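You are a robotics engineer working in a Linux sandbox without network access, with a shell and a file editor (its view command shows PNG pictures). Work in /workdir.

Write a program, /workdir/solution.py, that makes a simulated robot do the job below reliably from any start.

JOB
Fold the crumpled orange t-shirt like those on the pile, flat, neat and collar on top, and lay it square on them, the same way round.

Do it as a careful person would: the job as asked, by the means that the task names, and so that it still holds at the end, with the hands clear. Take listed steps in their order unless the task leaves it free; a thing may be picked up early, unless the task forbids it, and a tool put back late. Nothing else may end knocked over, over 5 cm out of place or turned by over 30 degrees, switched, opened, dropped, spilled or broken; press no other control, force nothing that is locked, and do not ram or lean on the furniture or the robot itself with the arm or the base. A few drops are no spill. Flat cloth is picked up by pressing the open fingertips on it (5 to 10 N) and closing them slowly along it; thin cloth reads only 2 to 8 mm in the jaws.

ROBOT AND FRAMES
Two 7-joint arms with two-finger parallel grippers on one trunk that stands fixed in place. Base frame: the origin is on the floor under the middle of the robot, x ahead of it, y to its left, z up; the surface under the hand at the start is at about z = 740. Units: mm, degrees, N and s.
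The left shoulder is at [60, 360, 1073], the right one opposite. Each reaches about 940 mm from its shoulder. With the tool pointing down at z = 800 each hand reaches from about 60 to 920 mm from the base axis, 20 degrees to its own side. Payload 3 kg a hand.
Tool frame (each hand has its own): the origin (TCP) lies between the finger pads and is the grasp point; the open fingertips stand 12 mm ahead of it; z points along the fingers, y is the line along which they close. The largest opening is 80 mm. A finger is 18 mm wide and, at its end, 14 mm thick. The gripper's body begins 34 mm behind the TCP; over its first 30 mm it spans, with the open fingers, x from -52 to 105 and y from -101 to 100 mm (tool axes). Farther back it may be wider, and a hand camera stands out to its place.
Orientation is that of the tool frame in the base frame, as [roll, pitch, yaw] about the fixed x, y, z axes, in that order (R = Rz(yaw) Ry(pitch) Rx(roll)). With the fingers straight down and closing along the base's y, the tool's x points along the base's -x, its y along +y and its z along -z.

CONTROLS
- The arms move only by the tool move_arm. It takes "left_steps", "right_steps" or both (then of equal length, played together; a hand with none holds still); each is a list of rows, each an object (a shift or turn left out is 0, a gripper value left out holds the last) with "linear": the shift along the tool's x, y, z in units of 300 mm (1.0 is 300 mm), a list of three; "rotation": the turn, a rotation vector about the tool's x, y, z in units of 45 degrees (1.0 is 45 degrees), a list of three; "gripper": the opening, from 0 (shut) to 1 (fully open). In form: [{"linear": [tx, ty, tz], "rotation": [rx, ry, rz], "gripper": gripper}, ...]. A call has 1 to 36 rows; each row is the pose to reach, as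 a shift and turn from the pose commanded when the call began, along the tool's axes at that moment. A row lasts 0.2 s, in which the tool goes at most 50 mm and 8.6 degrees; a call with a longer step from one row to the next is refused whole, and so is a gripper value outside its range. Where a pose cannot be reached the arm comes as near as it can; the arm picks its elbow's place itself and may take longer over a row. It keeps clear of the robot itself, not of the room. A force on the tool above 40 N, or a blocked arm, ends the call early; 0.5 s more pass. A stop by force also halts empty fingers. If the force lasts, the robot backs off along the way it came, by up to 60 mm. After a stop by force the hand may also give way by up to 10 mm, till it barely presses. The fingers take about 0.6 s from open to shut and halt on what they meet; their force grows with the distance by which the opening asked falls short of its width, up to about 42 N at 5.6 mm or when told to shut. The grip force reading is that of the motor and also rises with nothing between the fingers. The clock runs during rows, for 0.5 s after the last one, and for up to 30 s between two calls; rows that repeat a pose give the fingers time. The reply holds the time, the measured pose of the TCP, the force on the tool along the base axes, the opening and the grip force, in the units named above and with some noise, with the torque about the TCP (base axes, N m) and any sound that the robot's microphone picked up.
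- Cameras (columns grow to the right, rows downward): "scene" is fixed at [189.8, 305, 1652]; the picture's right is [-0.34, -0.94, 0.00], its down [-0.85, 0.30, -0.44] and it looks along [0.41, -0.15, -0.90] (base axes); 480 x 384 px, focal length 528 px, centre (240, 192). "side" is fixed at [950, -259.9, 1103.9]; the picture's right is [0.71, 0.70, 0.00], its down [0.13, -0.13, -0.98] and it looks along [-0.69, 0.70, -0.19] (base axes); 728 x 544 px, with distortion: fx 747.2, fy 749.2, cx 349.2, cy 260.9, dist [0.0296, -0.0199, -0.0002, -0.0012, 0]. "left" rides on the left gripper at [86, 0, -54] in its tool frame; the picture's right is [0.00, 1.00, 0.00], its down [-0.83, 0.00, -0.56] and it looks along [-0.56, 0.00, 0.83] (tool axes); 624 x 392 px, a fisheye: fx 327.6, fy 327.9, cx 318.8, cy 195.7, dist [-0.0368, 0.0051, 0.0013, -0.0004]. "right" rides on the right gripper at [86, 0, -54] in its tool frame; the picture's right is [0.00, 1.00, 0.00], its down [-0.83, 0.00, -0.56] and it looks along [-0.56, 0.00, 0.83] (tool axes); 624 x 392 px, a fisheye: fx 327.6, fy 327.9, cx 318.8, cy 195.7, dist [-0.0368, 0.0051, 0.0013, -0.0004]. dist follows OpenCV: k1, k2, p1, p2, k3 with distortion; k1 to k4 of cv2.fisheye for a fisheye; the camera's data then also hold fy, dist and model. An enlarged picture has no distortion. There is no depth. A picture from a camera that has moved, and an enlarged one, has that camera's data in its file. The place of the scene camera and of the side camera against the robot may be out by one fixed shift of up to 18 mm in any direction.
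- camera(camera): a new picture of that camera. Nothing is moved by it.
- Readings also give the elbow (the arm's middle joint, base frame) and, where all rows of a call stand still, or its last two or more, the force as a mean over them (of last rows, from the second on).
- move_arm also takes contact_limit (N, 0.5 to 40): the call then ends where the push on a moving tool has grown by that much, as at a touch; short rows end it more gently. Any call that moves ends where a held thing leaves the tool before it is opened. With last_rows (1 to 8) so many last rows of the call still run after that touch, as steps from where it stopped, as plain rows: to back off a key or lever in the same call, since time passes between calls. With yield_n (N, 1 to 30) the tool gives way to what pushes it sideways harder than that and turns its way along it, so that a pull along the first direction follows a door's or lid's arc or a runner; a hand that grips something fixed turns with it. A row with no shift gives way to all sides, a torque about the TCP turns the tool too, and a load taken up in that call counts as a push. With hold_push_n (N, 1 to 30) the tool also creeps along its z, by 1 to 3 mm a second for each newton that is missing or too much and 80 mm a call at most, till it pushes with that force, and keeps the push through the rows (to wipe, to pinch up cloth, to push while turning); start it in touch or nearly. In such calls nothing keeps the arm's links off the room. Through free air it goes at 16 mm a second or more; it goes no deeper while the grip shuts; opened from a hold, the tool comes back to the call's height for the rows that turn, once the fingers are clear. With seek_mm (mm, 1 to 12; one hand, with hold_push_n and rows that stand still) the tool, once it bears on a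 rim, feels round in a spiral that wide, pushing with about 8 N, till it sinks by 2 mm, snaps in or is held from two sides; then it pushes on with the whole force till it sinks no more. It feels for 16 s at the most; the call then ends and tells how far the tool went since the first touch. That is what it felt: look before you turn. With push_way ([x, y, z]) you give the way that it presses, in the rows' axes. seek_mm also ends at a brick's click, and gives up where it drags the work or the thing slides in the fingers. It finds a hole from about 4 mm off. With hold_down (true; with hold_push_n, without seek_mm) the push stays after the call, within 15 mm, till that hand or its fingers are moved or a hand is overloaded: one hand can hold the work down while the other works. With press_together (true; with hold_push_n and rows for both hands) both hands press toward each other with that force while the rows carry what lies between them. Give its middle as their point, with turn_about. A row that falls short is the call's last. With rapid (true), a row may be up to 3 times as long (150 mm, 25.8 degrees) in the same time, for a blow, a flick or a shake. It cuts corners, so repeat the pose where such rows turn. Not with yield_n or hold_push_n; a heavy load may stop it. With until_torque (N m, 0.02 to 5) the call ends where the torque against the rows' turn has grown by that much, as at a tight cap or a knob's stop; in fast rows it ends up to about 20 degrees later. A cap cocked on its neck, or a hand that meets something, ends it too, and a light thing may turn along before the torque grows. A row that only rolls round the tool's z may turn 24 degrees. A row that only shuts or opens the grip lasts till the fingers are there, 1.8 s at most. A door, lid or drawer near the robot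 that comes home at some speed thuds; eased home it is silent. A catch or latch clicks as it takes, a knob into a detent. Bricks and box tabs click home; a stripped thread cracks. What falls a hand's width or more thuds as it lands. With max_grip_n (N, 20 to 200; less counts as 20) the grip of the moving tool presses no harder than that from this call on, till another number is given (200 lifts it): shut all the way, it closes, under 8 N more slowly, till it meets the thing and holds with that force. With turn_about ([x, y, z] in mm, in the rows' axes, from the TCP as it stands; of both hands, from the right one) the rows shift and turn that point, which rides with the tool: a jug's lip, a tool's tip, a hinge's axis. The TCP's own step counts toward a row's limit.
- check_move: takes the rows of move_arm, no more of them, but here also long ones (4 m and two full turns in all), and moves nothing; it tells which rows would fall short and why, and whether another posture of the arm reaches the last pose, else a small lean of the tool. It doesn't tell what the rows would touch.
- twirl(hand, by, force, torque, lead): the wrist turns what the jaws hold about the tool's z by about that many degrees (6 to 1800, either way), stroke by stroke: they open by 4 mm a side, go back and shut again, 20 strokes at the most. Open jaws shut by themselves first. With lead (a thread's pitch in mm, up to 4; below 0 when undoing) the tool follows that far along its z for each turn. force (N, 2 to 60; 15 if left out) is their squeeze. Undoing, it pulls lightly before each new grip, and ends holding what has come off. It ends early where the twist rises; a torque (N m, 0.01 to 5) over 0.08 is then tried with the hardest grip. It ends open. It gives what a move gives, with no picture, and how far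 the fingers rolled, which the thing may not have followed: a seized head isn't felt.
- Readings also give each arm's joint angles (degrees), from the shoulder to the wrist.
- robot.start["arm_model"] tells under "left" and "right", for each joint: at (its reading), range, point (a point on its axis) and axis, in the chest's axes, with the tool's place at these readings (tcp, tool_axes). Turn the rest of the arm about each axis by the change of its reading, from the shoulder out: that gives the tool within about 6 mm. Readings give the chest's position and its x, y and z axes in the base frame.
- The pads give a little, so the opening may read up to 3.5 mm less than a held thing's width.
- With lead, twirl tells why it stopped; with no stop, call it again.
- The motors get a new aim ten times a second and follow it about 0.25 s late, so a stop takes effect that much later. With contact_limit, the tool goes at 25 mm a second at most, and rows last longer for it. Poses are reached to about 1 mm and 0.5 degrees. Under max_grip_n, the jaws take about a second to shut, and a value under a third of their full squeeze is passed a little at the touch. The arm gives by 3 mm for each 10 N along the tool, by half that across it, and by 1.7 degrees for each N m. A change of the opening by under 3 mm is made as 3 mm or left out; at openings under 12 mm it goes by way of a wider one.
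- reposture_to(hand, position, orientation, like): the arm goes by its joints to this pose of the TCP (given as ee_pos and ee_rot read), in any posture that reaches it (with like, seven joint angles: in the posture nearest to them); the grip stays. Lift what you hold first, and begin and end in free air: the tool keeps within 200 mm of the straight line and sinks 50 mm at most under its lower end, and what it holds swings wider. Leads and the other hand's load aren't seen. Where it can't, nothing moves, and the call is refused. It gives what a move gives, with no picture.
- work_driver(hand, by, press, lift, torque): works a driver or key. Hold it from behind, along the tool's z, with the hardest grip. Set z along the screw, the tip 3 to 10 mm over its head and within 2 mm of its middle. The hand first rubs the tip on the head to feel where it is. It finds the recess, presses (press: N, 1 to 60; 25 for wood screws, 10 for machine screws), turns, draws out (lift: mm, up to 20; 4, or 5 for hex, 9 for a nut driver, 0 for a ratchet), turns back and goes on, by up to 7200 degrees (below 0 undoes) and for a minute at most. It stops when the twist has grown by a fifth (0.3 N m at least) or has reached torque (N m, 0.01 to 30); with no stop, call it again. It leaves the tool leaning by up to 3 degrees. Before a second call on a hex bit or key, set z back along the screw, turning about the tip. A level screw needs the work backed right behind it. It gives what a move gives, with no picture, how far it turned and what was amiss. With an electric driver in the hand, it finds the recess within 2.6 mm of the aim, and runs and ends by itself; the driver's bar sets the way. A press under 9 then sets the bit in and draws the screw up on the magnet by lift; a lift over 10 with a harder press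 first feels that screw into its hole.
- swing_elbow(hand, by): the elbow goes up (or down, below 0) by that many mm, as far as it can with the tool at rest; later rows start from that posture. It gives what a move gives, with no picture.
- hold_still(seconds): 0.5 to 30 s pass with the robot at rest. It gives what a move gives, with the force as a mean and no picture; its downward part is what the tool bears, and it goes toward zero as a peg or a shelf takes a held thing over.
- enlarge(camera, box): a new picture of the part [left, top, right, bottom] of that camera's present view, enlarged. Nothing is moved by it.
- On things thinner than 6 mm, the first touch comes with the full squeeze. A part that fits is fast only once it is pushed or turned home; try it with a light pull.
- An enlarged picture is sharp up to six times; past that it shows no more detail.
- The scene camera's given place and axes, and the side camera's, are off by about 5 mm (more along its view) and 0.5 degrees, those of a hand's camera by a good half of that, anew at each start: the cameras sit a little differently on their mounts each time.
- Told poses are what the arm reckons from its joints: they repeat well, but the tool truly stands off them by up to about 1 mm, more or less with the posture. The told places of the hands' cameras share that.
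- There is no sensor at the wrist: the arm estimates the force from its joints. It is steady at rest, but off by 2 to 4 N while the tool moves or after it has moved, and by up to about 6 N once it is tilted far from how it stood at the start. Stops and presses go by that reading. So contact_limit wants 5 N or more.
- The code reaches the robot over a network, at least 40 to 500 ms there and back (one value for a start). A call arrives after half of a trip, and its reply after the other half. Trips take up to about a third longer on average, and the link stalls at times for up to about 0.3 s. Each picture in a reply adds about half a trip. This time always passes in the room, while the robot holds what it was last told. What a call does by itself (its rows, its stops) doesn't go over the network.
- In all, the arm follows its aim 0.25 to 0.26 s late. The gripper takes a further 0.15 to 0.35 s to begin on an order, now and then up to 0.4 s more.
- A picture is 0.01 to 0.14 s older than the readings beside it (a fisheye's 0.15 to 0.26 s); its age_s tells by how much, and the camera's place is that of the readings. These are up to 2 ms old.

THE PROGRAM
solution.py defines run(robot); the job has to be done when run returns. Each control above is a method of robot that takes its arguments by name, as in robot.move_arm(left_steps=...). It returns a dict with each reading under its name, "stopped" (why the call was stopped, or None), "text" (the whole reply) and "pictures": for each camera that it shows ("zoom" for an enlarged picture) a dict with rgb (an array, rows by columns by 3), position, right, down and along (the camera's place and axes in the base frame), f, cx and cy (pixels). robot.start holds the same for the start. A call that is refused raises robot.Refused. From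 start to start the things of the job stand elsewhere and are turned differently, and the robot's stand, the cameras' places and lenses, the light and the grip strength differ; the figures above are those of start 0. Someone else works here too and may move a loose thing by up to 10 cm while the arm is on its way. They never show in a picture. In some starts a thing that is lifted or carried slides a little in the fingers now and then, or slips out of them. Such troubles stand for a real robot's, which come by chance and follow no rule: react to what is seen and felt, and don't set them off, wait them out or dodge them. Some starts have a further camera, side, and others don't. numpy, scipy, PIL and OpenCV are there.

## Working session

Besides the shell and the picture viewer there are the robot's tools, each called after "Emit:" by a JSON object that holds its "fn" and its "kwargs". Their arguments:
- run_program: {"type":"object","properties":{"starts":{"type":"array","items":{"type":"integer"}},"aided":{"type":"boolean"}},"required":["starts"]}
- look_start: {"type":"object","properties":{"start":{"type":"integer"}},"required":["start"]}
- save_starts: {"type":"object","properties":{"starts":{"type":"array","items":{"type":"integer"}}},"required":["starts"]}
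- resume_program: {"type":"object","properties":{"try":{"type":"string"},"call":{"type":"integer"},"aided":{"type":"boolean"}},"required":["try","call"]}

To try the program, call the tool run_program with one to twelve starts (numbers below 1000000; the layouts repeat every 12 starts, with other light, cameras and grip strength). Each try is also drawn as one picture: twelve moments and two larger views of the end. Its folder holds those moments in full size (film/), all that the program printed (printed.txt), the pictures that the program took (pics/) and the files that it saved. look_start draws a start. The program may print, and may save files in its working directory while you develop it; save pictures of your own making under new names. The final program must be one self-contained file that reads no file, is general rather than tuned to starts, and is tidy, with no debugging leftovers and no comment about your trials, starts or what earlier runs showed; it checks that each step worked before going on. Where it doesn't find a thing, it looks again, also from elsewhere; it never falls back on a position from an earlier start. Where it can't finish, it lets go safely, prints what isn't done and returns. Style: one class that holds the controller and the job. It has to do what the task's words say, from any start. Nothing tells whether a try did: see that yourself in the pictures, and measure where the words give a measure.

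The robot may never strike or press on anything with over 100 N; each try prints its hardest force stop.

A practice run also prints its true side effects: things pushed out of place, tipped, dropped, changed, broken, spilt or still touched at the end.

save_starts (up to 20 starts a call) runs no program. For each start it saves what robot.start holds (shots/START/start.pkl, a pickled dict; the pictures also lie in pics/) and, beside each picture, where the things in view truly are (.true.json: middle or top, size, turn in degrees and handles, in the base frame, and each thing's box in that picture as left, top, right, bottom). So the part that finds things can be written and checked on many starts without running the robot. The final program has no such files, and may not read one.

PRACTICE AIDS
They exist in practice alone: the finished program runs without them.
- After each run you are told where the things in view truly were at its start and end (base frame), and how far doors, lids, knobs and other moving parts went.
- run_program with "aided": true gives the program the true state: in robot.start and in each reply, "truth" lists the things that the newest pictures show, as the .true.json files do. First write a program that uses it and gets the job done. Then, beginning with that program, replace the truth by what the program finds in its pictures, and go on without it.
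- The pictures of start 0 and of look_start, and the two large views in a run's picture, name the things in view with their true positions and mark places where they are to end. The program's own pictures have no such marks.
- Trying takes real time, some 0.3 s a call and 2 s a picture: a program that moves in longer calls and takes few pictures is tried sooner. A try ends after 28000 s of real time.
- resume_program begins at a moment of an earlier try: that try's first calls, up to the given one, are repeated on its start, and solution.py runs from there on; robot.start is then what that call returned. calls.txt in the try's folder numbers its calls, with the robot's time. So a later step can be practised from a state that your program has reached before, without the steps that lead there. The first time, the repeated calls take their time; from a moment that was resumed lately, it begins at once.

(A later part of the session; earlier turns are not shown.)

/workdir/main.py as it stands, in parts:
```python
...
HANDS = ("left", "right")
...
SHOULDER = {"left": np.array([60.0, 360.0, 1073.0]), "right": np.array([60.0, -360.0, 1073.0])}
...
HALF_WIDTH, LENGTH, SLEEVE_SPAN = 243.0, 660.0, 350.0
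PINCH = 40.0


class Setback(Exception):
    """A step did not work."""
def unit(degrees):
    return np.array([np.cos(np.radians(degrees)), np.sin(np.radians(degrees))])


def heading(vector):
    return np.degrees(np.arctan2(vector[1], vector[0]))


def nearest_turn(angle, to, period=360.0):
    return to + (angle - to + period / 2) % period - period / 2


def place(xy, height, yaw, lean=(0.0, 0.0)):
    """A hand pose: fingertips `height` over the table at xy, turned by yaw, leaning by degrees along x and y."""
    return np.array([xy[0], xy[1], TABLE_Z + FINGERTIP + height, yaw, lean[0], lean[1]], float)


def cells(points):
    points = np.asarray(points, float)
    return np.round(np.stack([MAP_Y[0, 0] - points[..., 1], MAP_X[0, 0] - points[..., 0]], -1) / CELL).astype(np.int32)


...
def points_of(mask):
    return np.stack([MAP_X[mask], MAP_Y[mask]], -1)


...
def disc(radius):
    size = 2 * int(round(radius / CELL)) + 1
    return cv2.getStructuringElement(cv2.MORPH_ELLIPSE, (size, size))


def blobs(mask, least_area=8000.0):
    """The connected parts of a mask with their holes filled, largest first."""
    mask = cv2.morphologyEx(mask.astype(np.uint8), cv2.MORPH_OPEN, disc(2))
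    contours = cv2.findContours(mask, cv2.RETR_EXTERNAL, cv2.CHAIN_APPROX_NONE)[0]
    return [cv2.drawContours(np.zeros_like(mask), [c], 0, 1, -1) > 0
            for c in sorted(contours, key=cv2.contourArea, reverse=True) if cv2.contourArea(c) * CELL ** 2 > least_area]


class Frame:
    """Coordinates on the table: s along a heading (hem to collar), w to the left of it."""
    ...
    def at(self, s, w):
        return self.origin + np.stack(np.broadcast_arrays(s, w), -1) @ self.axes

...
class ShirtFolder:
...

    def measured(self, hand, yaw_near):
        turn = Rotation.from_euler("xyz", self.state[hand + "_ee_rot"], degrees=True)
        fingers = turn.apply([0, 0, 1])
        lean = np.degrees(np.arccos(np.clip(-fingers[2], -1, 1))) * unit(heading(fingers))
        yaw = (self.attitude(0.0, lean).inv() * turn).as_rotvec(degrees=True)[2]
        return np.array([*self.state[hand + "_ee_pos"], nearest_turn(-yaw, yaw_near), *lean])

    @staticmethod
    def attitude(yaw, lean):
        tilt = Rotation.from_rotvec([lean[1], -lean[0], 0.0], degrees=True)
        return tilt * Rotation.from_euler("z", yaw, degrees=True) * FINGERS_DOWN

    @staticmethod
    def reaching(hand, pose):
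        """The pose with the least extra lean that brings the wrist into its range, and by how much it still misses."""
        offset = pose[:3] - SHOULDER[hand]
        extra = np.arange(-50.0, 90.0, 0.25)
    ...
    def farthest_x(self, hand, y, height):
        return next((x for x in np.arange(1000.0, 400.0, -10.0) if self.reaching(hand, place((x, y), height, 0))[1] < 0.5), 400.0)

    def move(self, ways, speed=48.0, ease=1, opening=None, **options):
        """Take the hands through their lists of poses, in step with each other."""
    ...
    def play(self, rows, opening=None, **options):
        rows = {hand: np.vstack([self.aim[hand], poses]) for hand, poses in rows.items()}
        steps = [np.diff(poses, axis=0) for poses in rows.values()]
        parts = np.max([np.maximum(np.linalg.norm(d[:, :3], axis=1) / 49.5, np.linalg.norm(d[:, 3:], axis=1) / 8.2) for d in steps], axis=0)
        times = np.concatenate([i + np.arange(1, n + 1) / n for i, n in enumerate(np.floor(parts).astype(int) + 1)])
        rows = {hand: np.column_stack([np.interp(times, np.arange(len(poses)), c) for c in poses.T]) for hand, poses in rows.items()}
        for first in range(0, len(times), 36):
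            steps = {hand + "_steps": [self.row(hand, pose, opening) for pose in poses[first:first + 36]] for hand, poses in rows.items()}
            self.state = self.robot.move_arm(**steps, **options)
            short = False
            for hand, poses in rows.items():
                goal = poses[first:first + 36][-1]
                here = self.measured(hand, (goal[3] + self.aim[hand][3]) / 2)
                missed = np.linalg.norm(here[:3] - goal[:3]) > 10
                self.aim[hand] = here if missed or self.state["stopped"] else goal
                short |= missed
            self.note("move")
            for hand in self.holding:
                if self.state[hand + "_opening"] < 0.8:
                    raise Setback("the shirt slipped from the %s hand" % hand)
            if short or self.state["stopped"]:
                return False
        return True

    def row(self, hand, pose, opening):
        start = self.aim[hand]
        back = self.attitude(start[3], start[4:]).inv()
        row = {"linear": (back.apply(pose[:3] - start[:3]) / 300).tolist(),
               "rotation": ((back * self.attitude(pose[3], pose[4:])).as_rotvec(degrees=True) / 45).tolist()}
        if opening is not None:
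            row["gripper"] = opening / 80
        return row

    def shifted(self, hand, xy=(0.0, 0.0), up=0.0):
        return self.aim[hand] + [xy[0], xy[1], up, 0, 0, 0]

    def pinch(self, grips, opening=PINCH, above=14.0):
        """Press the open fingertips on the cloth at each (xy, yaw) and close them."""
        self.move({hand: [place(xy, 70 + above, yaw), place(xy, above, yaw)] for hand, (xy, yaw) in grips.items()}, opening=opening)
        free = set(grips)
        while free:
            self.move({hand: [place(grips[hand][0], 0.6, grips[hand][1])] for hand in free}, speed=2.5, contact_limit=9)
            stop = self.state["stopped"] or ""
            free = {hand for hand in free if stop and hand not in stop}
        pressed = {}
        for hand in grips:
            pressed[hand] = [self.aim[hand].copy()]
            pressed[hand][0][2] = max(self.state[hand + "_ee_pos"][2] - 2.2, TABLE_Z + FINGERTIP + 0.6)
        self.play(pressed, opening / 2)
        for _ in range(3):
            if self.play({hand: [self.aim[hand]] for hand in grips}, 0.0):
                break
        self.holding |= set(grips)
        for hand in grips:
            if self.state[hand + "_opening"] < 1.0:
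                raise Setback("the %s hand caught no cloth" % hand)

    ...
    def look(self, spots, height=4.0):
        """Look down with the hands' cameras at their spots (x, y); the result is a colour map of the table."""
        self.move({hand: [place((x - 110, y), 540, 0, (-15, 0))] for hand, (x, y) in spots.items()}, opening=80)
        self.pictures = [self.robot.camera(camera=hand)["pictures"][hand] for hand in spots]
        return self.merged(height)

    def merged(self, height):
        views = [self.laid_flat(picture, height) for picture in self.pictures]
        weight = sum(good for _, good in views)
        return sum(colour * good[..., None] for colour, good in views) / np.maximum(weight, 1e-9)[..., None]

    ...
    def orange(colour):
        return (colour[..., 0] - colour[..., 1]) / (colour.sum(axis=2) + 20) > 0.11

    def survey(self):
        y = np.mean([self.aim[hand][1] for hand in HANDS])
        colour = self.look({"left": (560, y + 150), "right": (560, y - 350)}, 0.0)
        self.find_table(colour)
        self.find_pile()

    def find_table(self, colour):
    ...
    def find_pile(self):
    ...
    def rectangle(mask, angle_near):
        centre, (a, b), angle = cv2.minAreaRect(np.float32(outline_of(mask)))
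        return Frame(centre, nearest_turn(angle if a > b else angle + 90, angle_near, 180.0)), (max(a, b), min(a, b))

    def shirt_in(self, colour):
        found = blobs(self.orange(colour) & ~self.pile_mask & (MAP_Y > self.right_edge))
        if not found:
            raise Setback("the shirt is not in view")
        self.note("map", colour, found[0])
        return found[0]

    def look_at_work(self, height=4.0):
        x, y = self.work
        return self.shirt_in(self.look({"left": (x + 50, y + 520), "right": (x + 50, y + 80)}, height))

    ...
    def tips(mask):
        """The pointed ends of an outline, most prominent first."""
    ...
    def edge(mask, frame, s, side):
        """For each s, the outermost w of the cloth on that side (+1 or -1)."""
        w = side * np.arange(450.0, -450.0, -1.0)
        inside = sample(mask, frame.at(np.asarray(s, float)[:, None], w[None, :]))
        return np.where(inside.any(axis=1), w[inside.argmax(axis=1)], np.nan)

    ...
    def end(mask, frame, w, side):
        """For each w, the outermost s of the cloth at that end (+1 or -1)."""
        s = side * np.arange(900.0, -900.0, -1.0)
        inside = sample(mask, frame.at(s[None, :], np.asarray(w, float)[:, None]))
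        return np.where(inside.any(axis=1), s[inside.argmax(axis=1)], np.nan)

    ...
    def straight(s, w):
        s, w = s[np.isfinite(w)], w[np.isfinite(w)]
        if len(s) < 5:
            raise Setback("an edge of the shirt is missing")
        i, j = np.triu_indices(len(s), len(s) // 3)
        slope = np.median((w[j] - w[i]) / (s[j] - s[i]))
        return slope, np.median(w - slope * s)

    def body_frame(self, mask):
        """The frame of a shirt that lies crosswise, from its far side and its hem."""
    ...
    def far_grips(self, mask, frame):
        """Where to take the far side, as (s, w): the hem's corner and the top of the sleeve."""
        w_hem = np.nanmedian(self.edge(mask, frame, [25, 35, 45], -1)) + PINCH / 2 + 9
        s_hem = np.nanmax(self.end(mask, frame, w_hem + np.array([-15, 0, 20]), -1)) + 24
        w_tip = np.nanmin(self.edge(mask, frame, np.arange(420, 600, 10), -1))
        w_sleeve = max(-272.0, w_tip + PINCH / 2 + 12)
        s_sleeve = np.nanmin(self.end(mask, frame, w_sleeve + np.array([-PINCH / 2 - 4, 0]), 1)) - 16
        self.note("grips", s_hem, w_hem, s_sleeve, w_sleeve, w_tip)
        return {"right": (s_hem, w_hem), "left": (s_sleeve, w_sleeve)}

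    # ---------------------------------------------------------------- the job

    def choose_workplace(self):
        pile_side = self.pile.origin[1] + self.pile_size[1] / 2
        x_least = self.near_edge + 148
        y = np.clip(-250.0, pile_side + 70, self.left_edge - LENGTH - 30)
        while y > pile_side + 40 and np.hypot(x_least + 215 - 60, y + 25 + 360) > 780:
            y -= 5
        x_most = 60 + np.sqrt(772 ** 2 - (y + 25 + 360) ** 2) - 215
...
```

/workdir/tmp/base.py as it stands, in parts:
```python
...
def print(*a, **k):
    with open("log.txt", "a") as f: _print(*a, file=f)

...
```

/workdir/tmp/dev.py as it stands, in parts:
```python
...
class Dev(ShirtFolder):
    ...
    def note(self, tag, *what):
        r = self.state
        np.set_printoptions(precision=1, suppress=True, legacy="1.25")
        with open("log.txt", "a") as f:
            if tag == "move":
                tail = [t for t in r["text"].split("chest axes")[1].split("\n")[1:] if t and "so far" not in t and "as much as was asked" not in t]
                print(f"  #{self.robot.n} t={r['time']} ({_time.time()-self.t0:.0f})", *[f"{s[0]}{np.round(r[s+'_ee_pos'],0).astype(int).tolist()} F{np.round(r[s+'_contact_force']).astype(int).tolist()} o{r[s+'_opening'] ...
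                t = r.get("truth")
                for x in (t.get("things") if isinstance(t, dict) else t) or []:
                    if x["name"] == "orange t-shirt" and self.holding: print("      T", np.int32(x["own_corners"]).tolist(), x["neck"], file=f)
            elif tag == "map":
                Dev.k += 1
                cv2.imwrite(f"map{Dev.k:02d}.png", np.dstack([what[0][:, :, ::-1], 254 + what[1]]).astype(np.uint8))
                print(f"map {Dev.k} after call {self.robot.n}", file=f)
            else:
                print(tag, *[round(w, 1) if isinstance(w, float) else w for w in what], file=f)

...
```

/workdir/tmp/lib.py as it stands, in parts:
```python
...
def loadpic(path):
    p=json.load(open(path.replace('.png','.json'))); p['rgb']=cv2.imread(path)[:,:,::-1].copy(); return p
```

View /workdir/tmp/c.png

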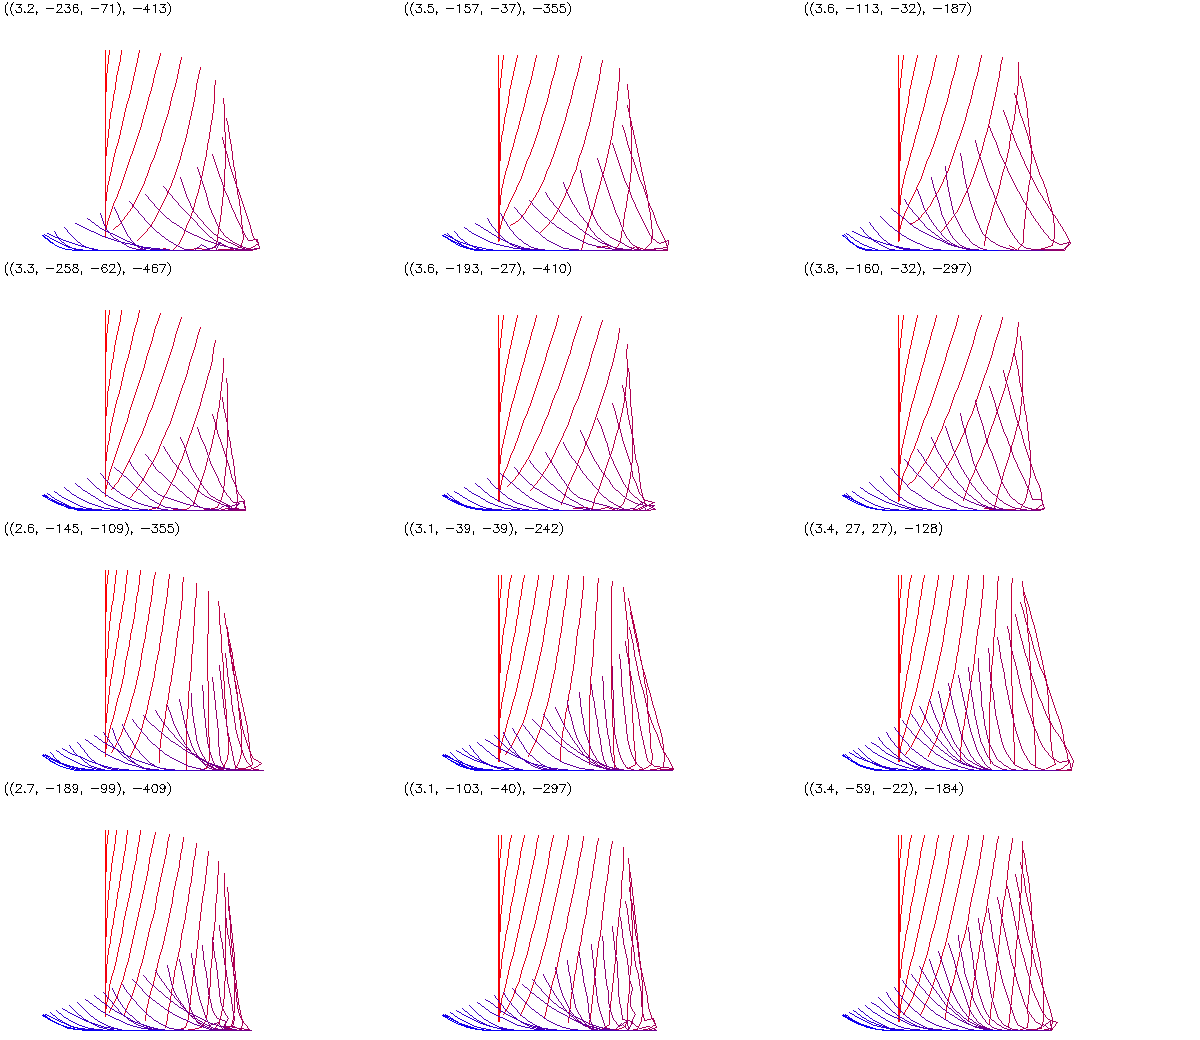

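```bash
cd /workdir && cp main.py tmp/main_v1.py && python - <<'E'
s=open('main.py').read()
a=s.index("            short = False\n"); b=s.index("    def row(self")
s=s[:a]+'''            short = False
            for hand, poses in rows.items():
                goal = poses[first:first + 36][-1]
                here = self.measured(hand, (goal[3] + self.aim[hand][3]) / 2)
                miss = np.linalg.norm(here[:3] - goal[:3])
                self.aim[hand] = here if miss > 7 or self.state["stopped"] or hand + " hand out of reach" in self.state["text"] else goal
                short |= miss > 15
            self.note("move")
            for hand in self.holding:
                if self.state[hand + "_opening"] < 0.8:
                    raise Setback("the shirt slipped from the %s hand" % hand)
            if short or self.state["stopped"]:
                return False
        return True

'''+s[b:]
a=s.index("    def pinch(self"); b=s.index("    @staticmethod\n    def laid_flat")
s=s[:a]+'''    def carry(self, ways, speed=48.0, ease=1):
        if not self.move(ways, speed, ease):
            raise Setback("an arm could not follow its way")

    def travel(self, poses, opening):
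        """Take empty hands through free air to their poses, and leave their elbows upright."""
        self.move({hand: [pose] for hand, pose in poses.items()}, opening=opening)
        for hand, pose in poses.items():
            pose = self.reaching(hand, pose)[0]
            if abs(self.state[hand + "_joint angles"][2]) < 25 and np.linalg.norm(self.aim[hand] - pose) < 10:
                continue
            side, azimuth = (1 if hand == "right" else -1), heading(pose[:3] - SHOULDER[hand])
            try:
                self.state = self.robot.reposture_to(hand=hand, position=pose[:3].tolist(),
                                                     orientation=self.attitude(pose[3], pose[4:]).as_euler("xyz", degrees=True).tolist(),
                                                     like=[side * azimuth, 20, 0, 100, 0, 60, side * (azimuth - pose[3])])
            except self.robot.Refused as no:
                self.note("refused", str(no))
                continue
            self.aim[hand] = self.measured(hand, pose[3])
            self.note("move")

    def levelled(self, hand, pose):
        """The pose turned as little as it takes to bring both fingertips to one height."""
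        lean = self.reaching(hand, pose)[0][4:]
        turn = next(turn for turn in sorted(range(-90, 91), key=abs) if abs(lean @ unit(pose[3] + turn + 90)) < 2.5)
        return pose + [0, 0, 0, turn, 0, 0]

    def pinch(self, grips, opening=PINCH, thickness=14.0):
        """Press the open fingertips on the cloth at these poses and close them."""
        grips = {hand: self.levelled(hand, pose) for hand, pose in grips.items()}
        self.travel({hand: raised(pose, 110) for hand, pose in grips.items()}, opening)
        self.carry({hand: [raised(pose, thickness)] for hand, pose in grips.items()}, 30)
        free = set(grips)
        while free:
            self.move({hand: [raised(grips[hand], 0.6)] for hand in free}, speed=2.5, contact_limit=9)
            stop = self.state["stopped"] or ""
            free = {hand for hand in free if stop and hand not in stop}
        pressed = {hand: [self.shifted(hand, up=max(self.state[hand + "_ee_pos"][2] - 2.5, grips[hand][2] + 0.4) - self.aim[hand][2])] for hand in grips}
        self.play(pressed, opening / 2)
        for _ in range(3):
            if self.play({hand: [self.aim[hand]] for hand in grips}, 0.0):
                break
        self.holding |= set(grips)
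        for hand in grips:
            if self.state[hand + "_opening"] < 1.0:
                raise Setback("the %s hand caught no cloth" % hand)

    def stretch(self, most):
        """Draw the left hand away from the right one till the cloth between them is taut."""
        away = unit(heading(self.aim["left"] - self.aim["right"]))
        self.move({"left": [self.shifted("left", most * away)]}, speed=5, contact_limit=5)
        span = np.linalg.norm((self.aim["left"] - self.aim["right"])[:3])
        self.note("stretched", span)
        return span - 10

    def let_go(self, hands, sweep=(0.0, 0.0), opening=40.0):
        self.holding -= set(hands)
        sweep = np.asarray(sweep, float)
        self.play({hand: [self.aim[hand]] for hand in hands}, opening)
        self.move({hand: [self.shifted(hand, sweep), self.shifted(hand, 1.3 * sweep, 80)] for hand in hands}, speed=25)

    # ---------------------------------------------------------------- seeing

'''+s[b:]
s=s.replace('''        self.move({hand: [place((x - 110, y), 540, 0, (-15, 0))] for hand, (x, y) in spots.items()}, opening=80)
''','''        self.travel({hand: place((x - 60, y), 540, 0, (-15, 0)) for hand, (x, y) in spots.items()}, 80)
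''')
s=s.replace('''{"left": (560, y + 150), "right": (560, y - 350)}''','''{"left": (510, y + 150), "right": (510, y - 350)}''')
s=s.replace('''{"left": (x + 50, y + 520), "right": (x + 50, y + 80)}''','''{"left": (x + 80, y + 500), "right": (x + 40, y)}''')
s=s.replace('''def cells(points):''','''def raised(pose, up):
    return pose + [0, 0, up, 0, 0, 0]


def cells(points):''')
s=s.replace('''PINCH = 40.0
''','''PINCH, WIDE_PINCH = 40.0, 62.0
PILE_HEIGHT = 39.0
''')
a=s.index("    # ---------------------------------------------------------------- the job")
s=s[:a]+'''    def packet_frame(self, mask):
        """The frame, length and width of the folded shirt, from the middle of its right end."""
        frame, size = self.rectangle(mask, 90.0)
        for _ in range(2):
            s = np.arange(40 - size[0] / 2, size[0] / 2 - 80, 10.0)
            near, far = (self.straight(s, self.edge(mask, frame, s, side)) for side in (1, -1))
            frame = Frame(frame.at(0, (near[1] + far[1]) / 2), frame.angle + np.degrees((near[0] + far[0]) / 2))
        w = np.arange(-100.0, 101.0, 10.0)
        first, last = np.nanmedian(self.end(mask, frame, w, -1)), np.nanmax(self.end(mask, frame, w, 1))
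        self.note("packet", frame.at(first, 0), frame.angle, last - first, near[1] - far[1], np.degrees(near[0] - far[0]))
        return Frame(frame.at(first, 0), frame.angle), last - first, near[1] - far[1]

    # ---------------------------------------------------------------- the job

    def choose_workplace(self):
        """Where the middle of the hem is to lie: beside the pile, on the table and in reach of both hands."""
        pile_side = self.pile.origin[1] + self.pile_size[1] / 2
        y = np.clip(-170.0, pile_side + 45, self.left_edge - LENGTH - 20)
        x_most = min(60 + np.sqrt(775 ** 2 - (y + 25 + 360) ** 2) - 215, 60 + np.sqrt(790 ** 2 - (y + 42 - 360) ** 2) - 100)
        self.work = np.array([max(self.near_edge + 150, min(x_most, 530.0)), y])
        self.note("work", self.work)

    def shake_out(self, mask):
        """Lift the shirt by its two most pointed ends and draw it out on the table; the right hand keeps its hold."""
        right, left = sorted(self.tips(mask)[:2], key=lambda tip: tip[1])
        yaw = {"left": -90, "right": 90}
        grips = {}
        for hand, tip in (("left", left), ("right", right)):
            inward = self.inward(mask, tip)
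            grips[hand] = place(tip + 30 * unit(inward), 0, nearest_turn(inward, yaw[hand], 180.0))
        self.pinch(grips, 56, 30)
        y = np.clip(200.0, self.work[1] + 290, self.left_edge - 260)
        far = self.farthest_x("right", y - 225, 700) - 20

        def way(span, *stations):
            return {hand: [place((x, y + side * span / 2), height, yaw[hand]) for x, height in stations] for hand, side in (("left", 1), ("right", -1))}
        lift = way(446, (far - 220, 560), (far - 200, 700))
        self.carry({hand: [self.shifted(hand, up=100), *lift[hand]] for hand in HANDS}, ease=5)
        self.note("snap")
        self.shake()
        self.note("snap")
        self.carry(way(446, (far, 690)), ease=3)
        self.carry(way(446, (far - 30, 635), (far - 230, 530), (310, 310)), ease=3)
        self.let_go(["left"])
        self.carry({"right": [self.shifted("right", (0, -70), -50)]})
        return Frame((750 - LENGTH, y), 0.0)

    def shake(self):
        rows = {hand + "_steps": [self.row(hand, self.shifted(hand, (x, 0), up), None) for x, up in 3 * ((-110, -30), (0, 0))] for hand in HANDS}
        self.state = self.robot.move_arm(**rows, rapid=True)
        self.note("move")

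    def turn_crosswise(self, frame):
        """Take the shoulder on the held side as well, and lay the shirt along the table's edge."""
        mask = self.shirt_in(self.look({"left": frame.at(LENGTH - 120, -20)}))
        inner = points_of(cv2.erode(mask.astype(np.uint8), disc(28)) > 0)
        inner = inner[np.linalg.norm(inner - SHOULDER["left"][:2], axis=1) < 815]
        spot = inner[np.argmax(inner @ unit(frame.angle - 42))]
        self.note("shoulder", spot)
        self.pinch({"left": place(spot, 0, frame.angle)}, 50)
        yaw = {"left": 90, "right": 90}
        span = self.hang({"right": 215.0, "left": 215.0}, 470.0, yaw, 130)
        held = {"right": 215.0, "left": np.interp(span, [500, 580], [260, 170])}
        self.lay_down(held, span, yaw, min(self.work[0], 520.0))
        self.let_go(HANDS, (-10, 0))

    def hanging(self, held, span, yaw):
        ys = {"right": self.work[1] + 25, "left": self.work[1] + 25 + np.sqrt(span ** 2 - (held["left"] - held["right"]) ** 2)}
        heights = {hand: held[hand] + SLEEVE_SPAN + 50 for hand in HANDS}
        xs = {hand: self.farthest_x(hand, ys[hand], heights[hand]) - 15 for hand in HANDS}
        return {hand: place((min(xs[hand], xs["right"] + 60), ys[hand]), heights[hand], yaw[hand]) for hand in HANDS}

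    def hang(self, held, span, yaw, slack):
        """Lift the shirt by its side, held at these distances from its middle line; the result is the taut span."""
        high = self.hanging(held, span, yaw)
        x = high["right"][0] - 80
        high = {hand: np.array([x, *high[hand][1:]]) for hand in HANDS}
        self.carry({hand: [self.shifted(hand, up=60), raised((self.aim[hand] + high[hand]) / 2, 150), high[hand]] for hand in HANDS}, ease=6)
        return self.stretch(slack)

    def lay_down(self, held, span, yaw, middle):
        """Draw the hanging shirt over the table toward the robot till its middle line lies at that x."""
        high = self.hanging(held, span, yaw)
        self.carry({hand: [high[hand]] for hand in HANDS}, 30, ease=2)
        self.note("snap")
        ways = {}
        for hand in HANDS:
            far, y = high[hand][:2]
            home, drop = middle - held[hand], held[hand] + HALF_WIDTH
            low = np.interp(np.hypot(home - SHOULDER[hand][0], y - SHOULDER[hand][1]), [200, 290], [85, 35])
            stations = [(far - 15, drop + 105), (far - 100, drop - 5), (home + 0.66 * drop, 0.78 * drop), (home + 0.31 * drop, 0.44 * drop),
                        (home + 0.16 * drop, 0.22 * drop), (home + 0.3 * low + 20, low), (home + 0.3 * low - 3, low)]
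            ways[hand] = [place((x, y), height, yaw[hand]) for x, height in stations]
        self.carry(ways, ease=3)
        self.note("snap")

    def fold_over(self, crease, way, lengths, height, sweep):
        """Carry the held edge over the crease points, along the unit vector `way`, and let go."""
        ways = {}
        for hand, length in lengths.items():
            yaw = self.aim[hand][3]
            ways[hand] = [place(crease[hand][:2] + way * length * along, height + length * up, yaw, crease[hand][4:])
                          for along, up in ((-0.75, 0.45), (-0.4, 0.72), (0, 0.82), (0.45, 0.68), (0.8, 0.35), (1, 0))]
        self.carry(ways, 28, ease=2)
        self.note("snap")
        self.let_go(HANDS, sweep * way)

    def side_grips(self, mask):
        frame = self.body_frame(mask)
        grips = self.far_grips(mask, frame)
        self.pinch({hand: place(frame.at(*grips[hand]), 0, frame.angle + turn) for hand, turn in (("left", -180), ("right", 0))})
        return frame, grips

    def fold_near_side(self):
        frame, grips = self.side_grips(self.look_at_work())
        yaw = {"left": -90, "right": 90}
        held = {"right": HALF_WIDTH - PINCH - 9, "left": -grips["left"][1] - PINCH / 2}
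        span = self.hang(held, np.linalg.norm(np.subtract(grips["left"], grips["right"])) - 10, yaw, 70)
        self.lay_down(held, span, yaw, self.work[0])
        crease = {hand: place((self.work[0] - 140, self.aim[hand][1]), 0, 0) for hand in HANDS}
        self.fold_over(crease, unit(0), {hand: held[hand] - 140 - 8 for hand in HANDS}, 16, 45)

    def fold_far_side(self):
        mask = self.look_at_work()
        frame, grips = self.side_grips(mask)
        s = np.arange(40.0, 580.0, 10.0)
        near = self.straight(s, self.edge(mask, frame, s, 1))
        self.note("near fold", np.polyval(near, [0, 600]))
        line = {hand: np.polyval(near, grips[hand][0]) - 280 for hand in HANDS}
        self.fold_over({hand: place(frame.at(grips[hand][0], line[hand]), 0, 0) for hand in HANDS}, unit(frame.angle + 90 + np.degrees(near[0])),
                       {hand: line[hand] - grips[hand][1] - PINCH / 2 - 8 for hand in HANDS}, 16, 45)

    @staticmethod
    def abreast(frame, hand, s, w, height):
        """The pose of a hand at the packet's end; the near hand leans away from the far one."""
        if hand == "left":
            return place(frame.at(s, -w), height, frame.angle - 270)
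        return place(frame.at(s, w), height, frame.angle - 90, -15 * frame.axes[1])

    def fold_in_half(self):
        mask = self.look_at_work(8.0)
        frame, length, width = self.packet_frame(mask)
        w = width / 2 - 40
        hem = {hand: np.nanmax(self.end(mask, frame, side * w + np.array([-8, 0, 8]), -1)) for hand, side in (("left", -1), ("right", 1))}
        self.pinch({hand: self.abreast(frame, hand, hem[hand] + 12 + WIDE_PINCH / 2, w, 0) for hand in HANDS}, WIDE_PINCH, 22)
        crease = length - 358
        lengths = {hand: crease - hem[hand] - 12 - WIDE_PINCH - 10 for hand in HANDS}
        draw = next(draw for draw in range(0, 400, 5)
                    if np.linalg.norm(frame.at(crease + lengths["right"] + 70 - draw, w) - SHOULDER["right"][:2]) < 835)
        draw = max(draw, WIDE_PINCH / 2 + 10)
        self.note("draw", draw)
        self.carry({hand: [self.shifted(hand, up=50), self.abreast(frame, hand, hem[hand] + 12 + WIDE_PINCH + 10 - draw, w, 55)] for hand in HANDS}, 25, ease=2)
        self.fold_over({hand: self.abreast(frame, hand, crease - draw, w, 0) for hand in HANDS}, frame.axes[0], lengths, 28, 60)

    def landing(self):
        """The place nearest to the pile's at which the left hand can still lay the packet down."""
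        def frame_at(turn, back):
            pivot = self.pile.at(*PIVOT) + back * unit(self.pile.angle + 0.8 * turn + 38)
            return Frame(Frame(pivot, self.pile.angle + turn).at(-PIVOT[0], -PIVOT[1]), self.pile.angle + turn)
        for turn, back in sorted(((turn, back) for turn in range(0, 61, 3) for back in range(0, 301, 10)), key=lambda pair: 4 * pair[0] + pair[1]):
            frame = frame_at(turn, back)
            if all(np.linalg.norm(frame.at(s, 112) - SHOULDER["left"][:2]) < reach for s, reach in ((185, 925), (-150, 872))):
                self.note("landing", turn, back, frame.origin)
                return [frame_at(turn * min(1.0, 1.5 * share), back * share) for share in np.linspace(1, 0, 7)]
        raise Setback("the pile is out of reach")

    def lay_on_pile(self):
        mask = self.look_at_work(12.0)
        frame, length, width = self.packet_frame(mask)
        frames = self.landing()
        w = width / 2 - 30
        self.pinch({hand: self.abreast(frame, hand, np.nanmedian(self.end(mask, frame, [side * w], -1)) + 12, w, 0)
                    for hand, side in (("left", -1), ("right", 1))}, WIDE_PINCH, 38)
        hang = length - 25

        def over(frame, hand, s, height):
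            return self.abreast(Frame(frame.origin, frame.angle + 180), hand, -s, w + 2, PILE_HEIGHT + height)
        self.carry({hand: [self.abreast(frame, hand, 40, w, 70), self.abreast(frame, hand, 110, w + 2, 250), self.abreast(frame, hand, 80, w + 2, hang + 70),
                           over(frames[0], hand, 185, hang + 35)] for hand in HANDS}, 35, ease=4)
        self.note("snap")
        home = -178 + 25
        self.carry({hand: [over(frames[0], hand, s, height) for s, height in ((175, hang), (home + 0.62 * hang, 0.72 * hang), (home + 0.24 * hang, 0.38 * hang), (home + 25, 55), (home + 3, 25))]
                    for hand in HANDS}, 30, ease=2)
        self.note("snap")
        if np.linalg.norm(frames[0].origin - frames[-1].origin) > 1:
            self.let_go(["left"], -25 * frames[0].axes[0])
            self.travel({"left": place((450, 100), 400, 0)}, 80)
            self.note("snap")
            self.carry({"right": [over(frame, "right", home + 3, 25) for frame in frames[1:]]}, 15, ease=2)
        self.let_go(sorted(self.holding), -30 * self.pile.axes[0])
        self.travel({"left": place((450, 300), 400, 0)}, 80)
        colour = self.look({"right": self.pile.origin + [90, 0]}, 50.0)
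        self.note("map", colour, blobs(self.orange(colour))[0])

    def run(self):
        try:
            self.survey()
            self.choose_workplace()
            frame = self.shake_out(self.shirt_in(self.merged(6.0)))
            self.turn_crosswise(frame)
            self.fold_near_side()
            self.fold_far_side()
            self.fold_in_half()
            self.lay_on_pile()
        except Setback as trouble:
            print("Not done:", trouble)


def run(robot):
    ShirtFolder(robot).run()
'''
s=s.replace("PILE_HEIGHT = 39.0\n","PILE_HEIGHT = 39.0\nPIVOT = (65.0, 50.0)\n")
open('main.py','w').write(s)
s=open('tmp/dev.py').read()
s=s.replace('''            elif tag == "map":''','''            elif tag == "snap":
                self.robot.camera(camera="side" if "side" in self.robot.start["pictures"] else "scene"); print("  snap", self.robot.n, file=f)
            elif tag == "map":''')
s=s.replace('''                print(f"  #{self.robot.n}''','''                tail += [t.replace("out of reach, approached as far as the arm can", "SHORT") for t in r["text"].split("\\n") if "out of reach" in t]
                print(f"  #{self.robot.n}''')
open('tmp/dev.py','w').write(s)
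E
cat > tmp/t2.py <<'E'
import sys,time; sys.path.insert(0,'tmp'); sys.path.insert(0,'.')
from lib import *
from main import *
np.set_printoptions(precision=1, suppress=True, legacy="1.25")
class R: pass
for i in range(12):
    r=R(); r.start=pickle.load(open(f'shots/{i}/start.pkl','rb'))
    s=ShirtFolder(r)
    s.pictures=[loadpic(f'runs/004_start{i}/pics/{f}.png') for f in ('002_left','003_right')]
    s.find_table(s.merged(0)); s.find_pile(); s.choose_workplace(); t=time.time()
    f=s.landing(); print(i,s.work,f[0].origin-s.pile.origin,f[0].angle,round(time.time()-t,2))
E
python tmp/t2.py; cat main.py tmp/dev.py > solution.py
```

```text
0 [456.6  91. ] [0. 0.] 0.0 0.0
1 [ 530. -208.] [90.5 79.4] 27.0 0.02
2 [ 530. -170.] [ 8.7 -9.5] 9.507029056549072 0.0
3 [ 570. -161.] [ 11.8 -12.4] 12.0 0.0
4 [ 562. -170.] [ 26.5 -21.5] 25.301952600479126 0.0
5 [ 568. -170.] [112.7 136.8] 36.0 0.03
6 [ 566. -170.] [103.5 120. ] 34.636577129364014 0.03
7 [ 530. -170.] [0. 0.] 0.0 0.0
8 [568. -55.] [0. 0.] 0.0 0.0
9 [ 530. -170.] [0. 0.] 0.0 0.0
10 [456.6  91. ] [0. 0.] 0.0 0.0
11 [ 468. -308.] [167.3 243.2] 33.0 0.04
```

Emit:
{"fn": "run_program", "kwargs": {"starts": [0,1,14,3,4,5,7,8,11], "aided": true}}

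```text
start 0: the program ran to its end; ended at 261 s after 99 calls; force stops 0; side effects: none; picture: runs/013_start0/film.png
truly, at the start (base frame, mm): orange t-shirt middle [465.0, 389.0, 768.0], its own corners (two of the hem, then the upper outer ends) [[378.0, 175.0, 745.0], [296.0, 610.0, 742.0], [575.0, 418.0, 745.0], [549.0, 347.0, 741.0]], the middle of its top edge [528.0, 412.0, 779.0], 27% lying open; folded orange t-shirt middle [480.0, -94.0, 769.0], turned -89.0 degrees; folded orange t-shirt middle [486.0, -102.0, 749.0], turned -91.0 degrees
truly, at the end (base frame, mm): orange t-shirt middle [450.0, -96.0, 792.0], its own corners (two of the hem, then the upper outer ends) [[457.0, 61.0, 742.0], [442.0, -217.0, 782.0], [576.0, -149.0, 797.0], [542.0, 46.0, 780.0]], the middle of its top edge [681.0, -100.0, 756.0], 35% lying open

start 1: the program ran to its end; ended at 225 s after 92 calls; force stops 0; side effects: shirt is still touched; picture: runs/013_start1/film.png
truly, at the start (base frame, mm): orange t-shirt middle [540.0, -131.0, 768.0], its own corners (two of the hem, then the upper outer ends) [[470.0, -351.0, 745.0], [355.0, 77.0, 742.0], [649.0, -94.0, 745.0], [627.0, -167.0, 741.0]], the middle of its top edge [602.0, -103.0, 779.0], 27% lying open; folded orange t-shirt middle [530.0, -544.0, 769.0], turned -89.0 degrees; folded orange t-shirt middle [536.0, -552.0, 749.0], turned -91.0 degrees
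truly, at the end (base frame, mm): orange t-shirt middle [602.0, -46.0, 1020.0], its own corners (two of the hem, then the upper outer ends) [[625.0, 7.0, 980.0], [479.0, -44.0, 966.0], [561.0, -31.0, 859.0], [682.0, 19.0, 936.0]], the middle of its top edge [634.0, -58.0, 784.0], 8% lying open
Not done: an arm could not follow its way

start 14: the program ran to its end; ended at 213 s after 95 calls; force stops 0; side effects: shirt is still touched; picture: runs/013_start14/film.png
truly, at the start (base frame, mm): orange t-shirt middle [577.0, 43.0, 768.0], its own corners (two of the hem, then the upper outer ends) [[457.0, -154.0, 745.0], [447.0, 289.0, 742.0], [691.0, 54.0, 745.0], [653.0, -12.0, 741.0]], the middle of its top edge [643.0, 55.0, 779.0], 27% lying open; folded orange t-shirt middle [530.0, -444.0, 769.0], turned -89.0 degrees; folded orange t-shirt middle [536.0, -452.0, 749.0], turned -91.0 degrees
truly, at the end (base frame, mm): orange t-shirt middle [607.0, -94.0, 1021.0], its own corners (two of the hem, then the upper outer ends) [[667.0, -26.0, 1144.0], [517.0, -76.0, 1180.0], [465.0, -128.0, 743.0], [631.0, -51.0, 953.0]], the middle of its top edge [735.0, -54.0, 784.0], 10% lying open
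Not done: an arm could not follow its way

start 3: the program ran to its end; ended at 78 s after 37 calls; force stops 0; side effects: shirt on the floor; picture: runs/013_start3/film.png
truly, at the start (base frame, mm): orange t-shirt middle [669.0, 113.0, 768.0], its own corners (two of the hem, then the upper outer ends) [[592.0, -105.0, 745.0], [490.0, 326.0, 742.0], [778.0, 147.0, 745.0], [755.0, 75.0, 741.0]], the middle of its top edge [730.0, 139.0, 779.0], 27% lying open; folded orange t-shirt middle [630.0, -344.0, 769.0], turned -89.0 degrees; folded orange t-shirt middle [636.0, -352.0, 749.0], turned -91.0 degrees
truly, at the end (base frame, mm): orange t-shirt middle [332.0, 246.0, 14.0], its own corners (two of the hem, then the upper outer ends) [[439.0, -61.0, 2.0], [290.0, -87.0, 2.0], [122.0, 343.0, 1.0], [447.0, 440.0, 1.0]], the middle of its top edge [304.0, 481.0, 7.0], 42% lying open
solution.py:384: RuntimeWarning: All-NaN slice encountered
  frame = Frame(frame.at(np.nanmedian(self.end(mask, frame, np.arange(-200, -60, 10), -1)), 0), frame.angle)
solution.py:55: RuntimeWarning: invalid value encountered in cast
  return np.round(np.stack([MAP_Y[0, 0] - points[..., 1], MAP_X[0, 0] - points[..., 0]], -1) / CELL).astype(np.int32)
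Not done: an edge of the shirt is missing

start 4: the program ran to its end; ended at 79 s after 35 calls; force stops 0; side effects: shirt on the floor; picture: runs/013_start4/film.png
truly, at the start (base frame, mm): orange t-shirt middle [631.0, 66.0, 768.0], its own corners (two of the hem, then the upper outer ends) [[534.0, -143.0, 745.0], [473.0, 295.0, 742.0], [742.0, 90.0, 745.0], [713.0, 20.0, 741.0]], the middle of its top edge [694.0, 87.0, 779.0], 27% lying open; folded orange t-shirt middle [630.0, -394.0, 769.0], turned -89.0 degrees; folded orange t-shirt middle [636.0, -402.0, 749.0], turned -91.0 degrees
truly, at the end (base frame, mm): orange t-shirt middle [298.0, 283.0, 13.0], its own corners (two of the hem, then the upper outer ends) [[413.0, -10.0, 2.0], [275.0, -55.0, 2.0], [32.0, 392.0, 1.0], [390.0, 490.0, 2.0]], the middle of its top edge [281.0, 540.0, 4.0], 43% lying open
solution.py:384: RuntimeWarning: All-NaN slice encountered
  frame = Frame(frame.at(np.nanmedian(self.end(mask, frame, np.arange(-200, -60, 10), -1)), 0), frame.angle)
solution.py:55: RuntimeWarning: invalid value encountered in cast
  return np.round(np.stack([MAP_Y[0, 0] - points[..., 1], MAP_X[0, 0] - points[..., 0]], -1) / CELL).astype(np.int32)
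Not done: an edge of the shirt is missing

start 5: the program ran to its end; ended at 78 s after 35 calls; force stops 0; side effects: shirt on the floor; picture: runs/013_start5/film.png
truly, at the start (base frame, mm): orange t-shirt middle [676.0, -54.0, 768.0], its own corners (two of the hem, then the upper outer ends) [[558.0, -252.0, 745.0], [540.0, 191.0, 742.0], [790.0, -42.0, 745.0], [753.0, -109.0, 741.0]], the middle of its top edge [741.0, -41.0, 780.0], 27% lying open; folded orange t-shirt middle [630.0, -494.0, 769.0], turned -89.0 degrees; folded orange t-shirt middle [636.0, -502.0, 749.0], turned -91.0 degrees
truly, at the end (base frame, mm): orange t-shirt middle [314.0, 212.0, 13.0], its own corners (two of the hem, then the upper outer ends) [[549.0, -43.0, 2.0], [272.0, -122.0, 12.0], [16.0, 274.0, 1.0], [461.0, 419.0, 5.0]], the middle of its top edge [270.0, 468.0, 2.0], 57% lying open
solution.py:384: RuntimeWarning: All-NaN slice encountered
  frame = Frame(frame.at(np.nanmedian(self.end(mask, frame, np.arange(-200, -60, 10), -1)), 0), frame.angle)
solution.py:55: RuntimeWarning: invalid value encountered in cast
  return np.round(np.stack([MAP_Y[0, 0] - points[..., 1], MAP_X[0, 0] - points[..., 0]], -1) / CELL).astype(np.int32)
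Not done: an edge of the shirt is missing

start 7: the program ran to its end; ended at 246 s after 97 calls; force stops 0; side effects: none; picture: runs/013_start7/film.png
truly, at the start (base frame, mm): orange t-shirt middle [528.0, 51.0, 768.0], its own corners (two of the hem, then the upper outer ends) [[512.0, -179.0, 745.0], [301.0, 210.0, 742.0], [625.0, 113.0, 745.0], [621.0, 37.0, 741.0]], the middle of its top edge [581.0, 93.0, 779.0], 27% lying open; folded orange t-shirt middle [480.0, -394.0, 769.0], turned -89.0 degrees; folded orange t-shirt middle [486.0, -402.0, 749.0], turned -91.0 degrees
truly, at the end (base frame, mm): orange t-shirt middle [446.0, -391.0, 792.0], its own corners (two of the hem, then the upper outer ends) [[526.0, -247.0, 748.0], [521.0, -498.0, 791.0], [574.0, -418.0, 786.0], [512.0, -273.0, 790.0]], the middle of its top edge [667.0, -343.0, 779.0], 33% lying open

start 8: the program ran to its end; ended at 86 s after 36 calls; force stops 0; side effects: shirt on the floor; picture: runs/013_start8/film.png
truly, at the start (base frame, mm): orange t-shirt middle [671.0, 204.0, 768.0], its own corners (two of the hem, then the upper outer ends) [[588.0, -11.0, 745.0], [500.0, 423.0, 742.0], [782.0, 234.0, 745.0], [756.0, 163.0, 741.0]], the middle of its top edge [734.0, 228.0, 779.0], 26% lying open; folded orange t-shirt middle [630.0, -244.0, 769.0], turned -89.0 degrees; folded orange t-shirt middle [636.0, -252.0, 749.0], turned -91.0 degrees
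truly, at the end (base frame, mm): orange t-shirt middle [317.0, 347.0, 9.0], its own corners (two of the hem, then the upper outer ends) [[437.0, 5.0, 2.0], [284.0, 5.0, 2.0], [48.0, 500.0, 1.0], [528.0, 490.0, 1.0]], the middle of its top edge [302.0, 617.0, 5.0], 61% lying open
solution.py:384: RuntimeWarning: All-NaN slice encountered
  frame = Frame(frame.at(np.nanmedian(self.end(mask, frame, np.arange(-200, -60, 10), -1)), 0), frame.angle)
solution.py:55: RuntimeWarning: invalid value encountered in cast
  return np.round(np.stack([MAP_Y[0, 0] - points[..., 1], MAP_X[0, 0] - points[..., 0]], -1) / CELL).astype(np.int32)
Not done: an edge of the shirt is missing

start 11: the program ran to its end; ended at 166 s after 78 calls; force stops 0; side effects: shirt is still touched; picture: runs/013_start11/film.png
truly, at the start (base frame, mm): orange t-shirt middle [540.0, -172.0, 768.0], its own corners (two of the hem, then the upper outer ends) [[439.0, -379.0, 745.0], [388.0, 61.0, 742.0], [653.0, -150.0, 745.0], [621.0, -219.0, 741.0]], the middle of its top edge [605.0, -153.0, 779.0], 26% lying open; folded orange t-shirt middle [530.0, -644.0, 769.0], turned -89.0 degrees; folded orange t-shirt middle [536.0, -652.0, 749.0], turned -91.0 degrees
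truly, at the end (base frame, mm): orange t-shirt middle [515.0, 162.0, 755.0], its own corners (two of the hem, then the upper outer ends) [[764.0, 130.0, 753.0], [386.0, 184.0, 778.0], [451.0, 283.0, 753.0], [596.0, 208.0, 749.0]], the middle of its top edge [493.0, 345.0, 742.0], 32% lying open
Not done: an arm could not follow its way
```

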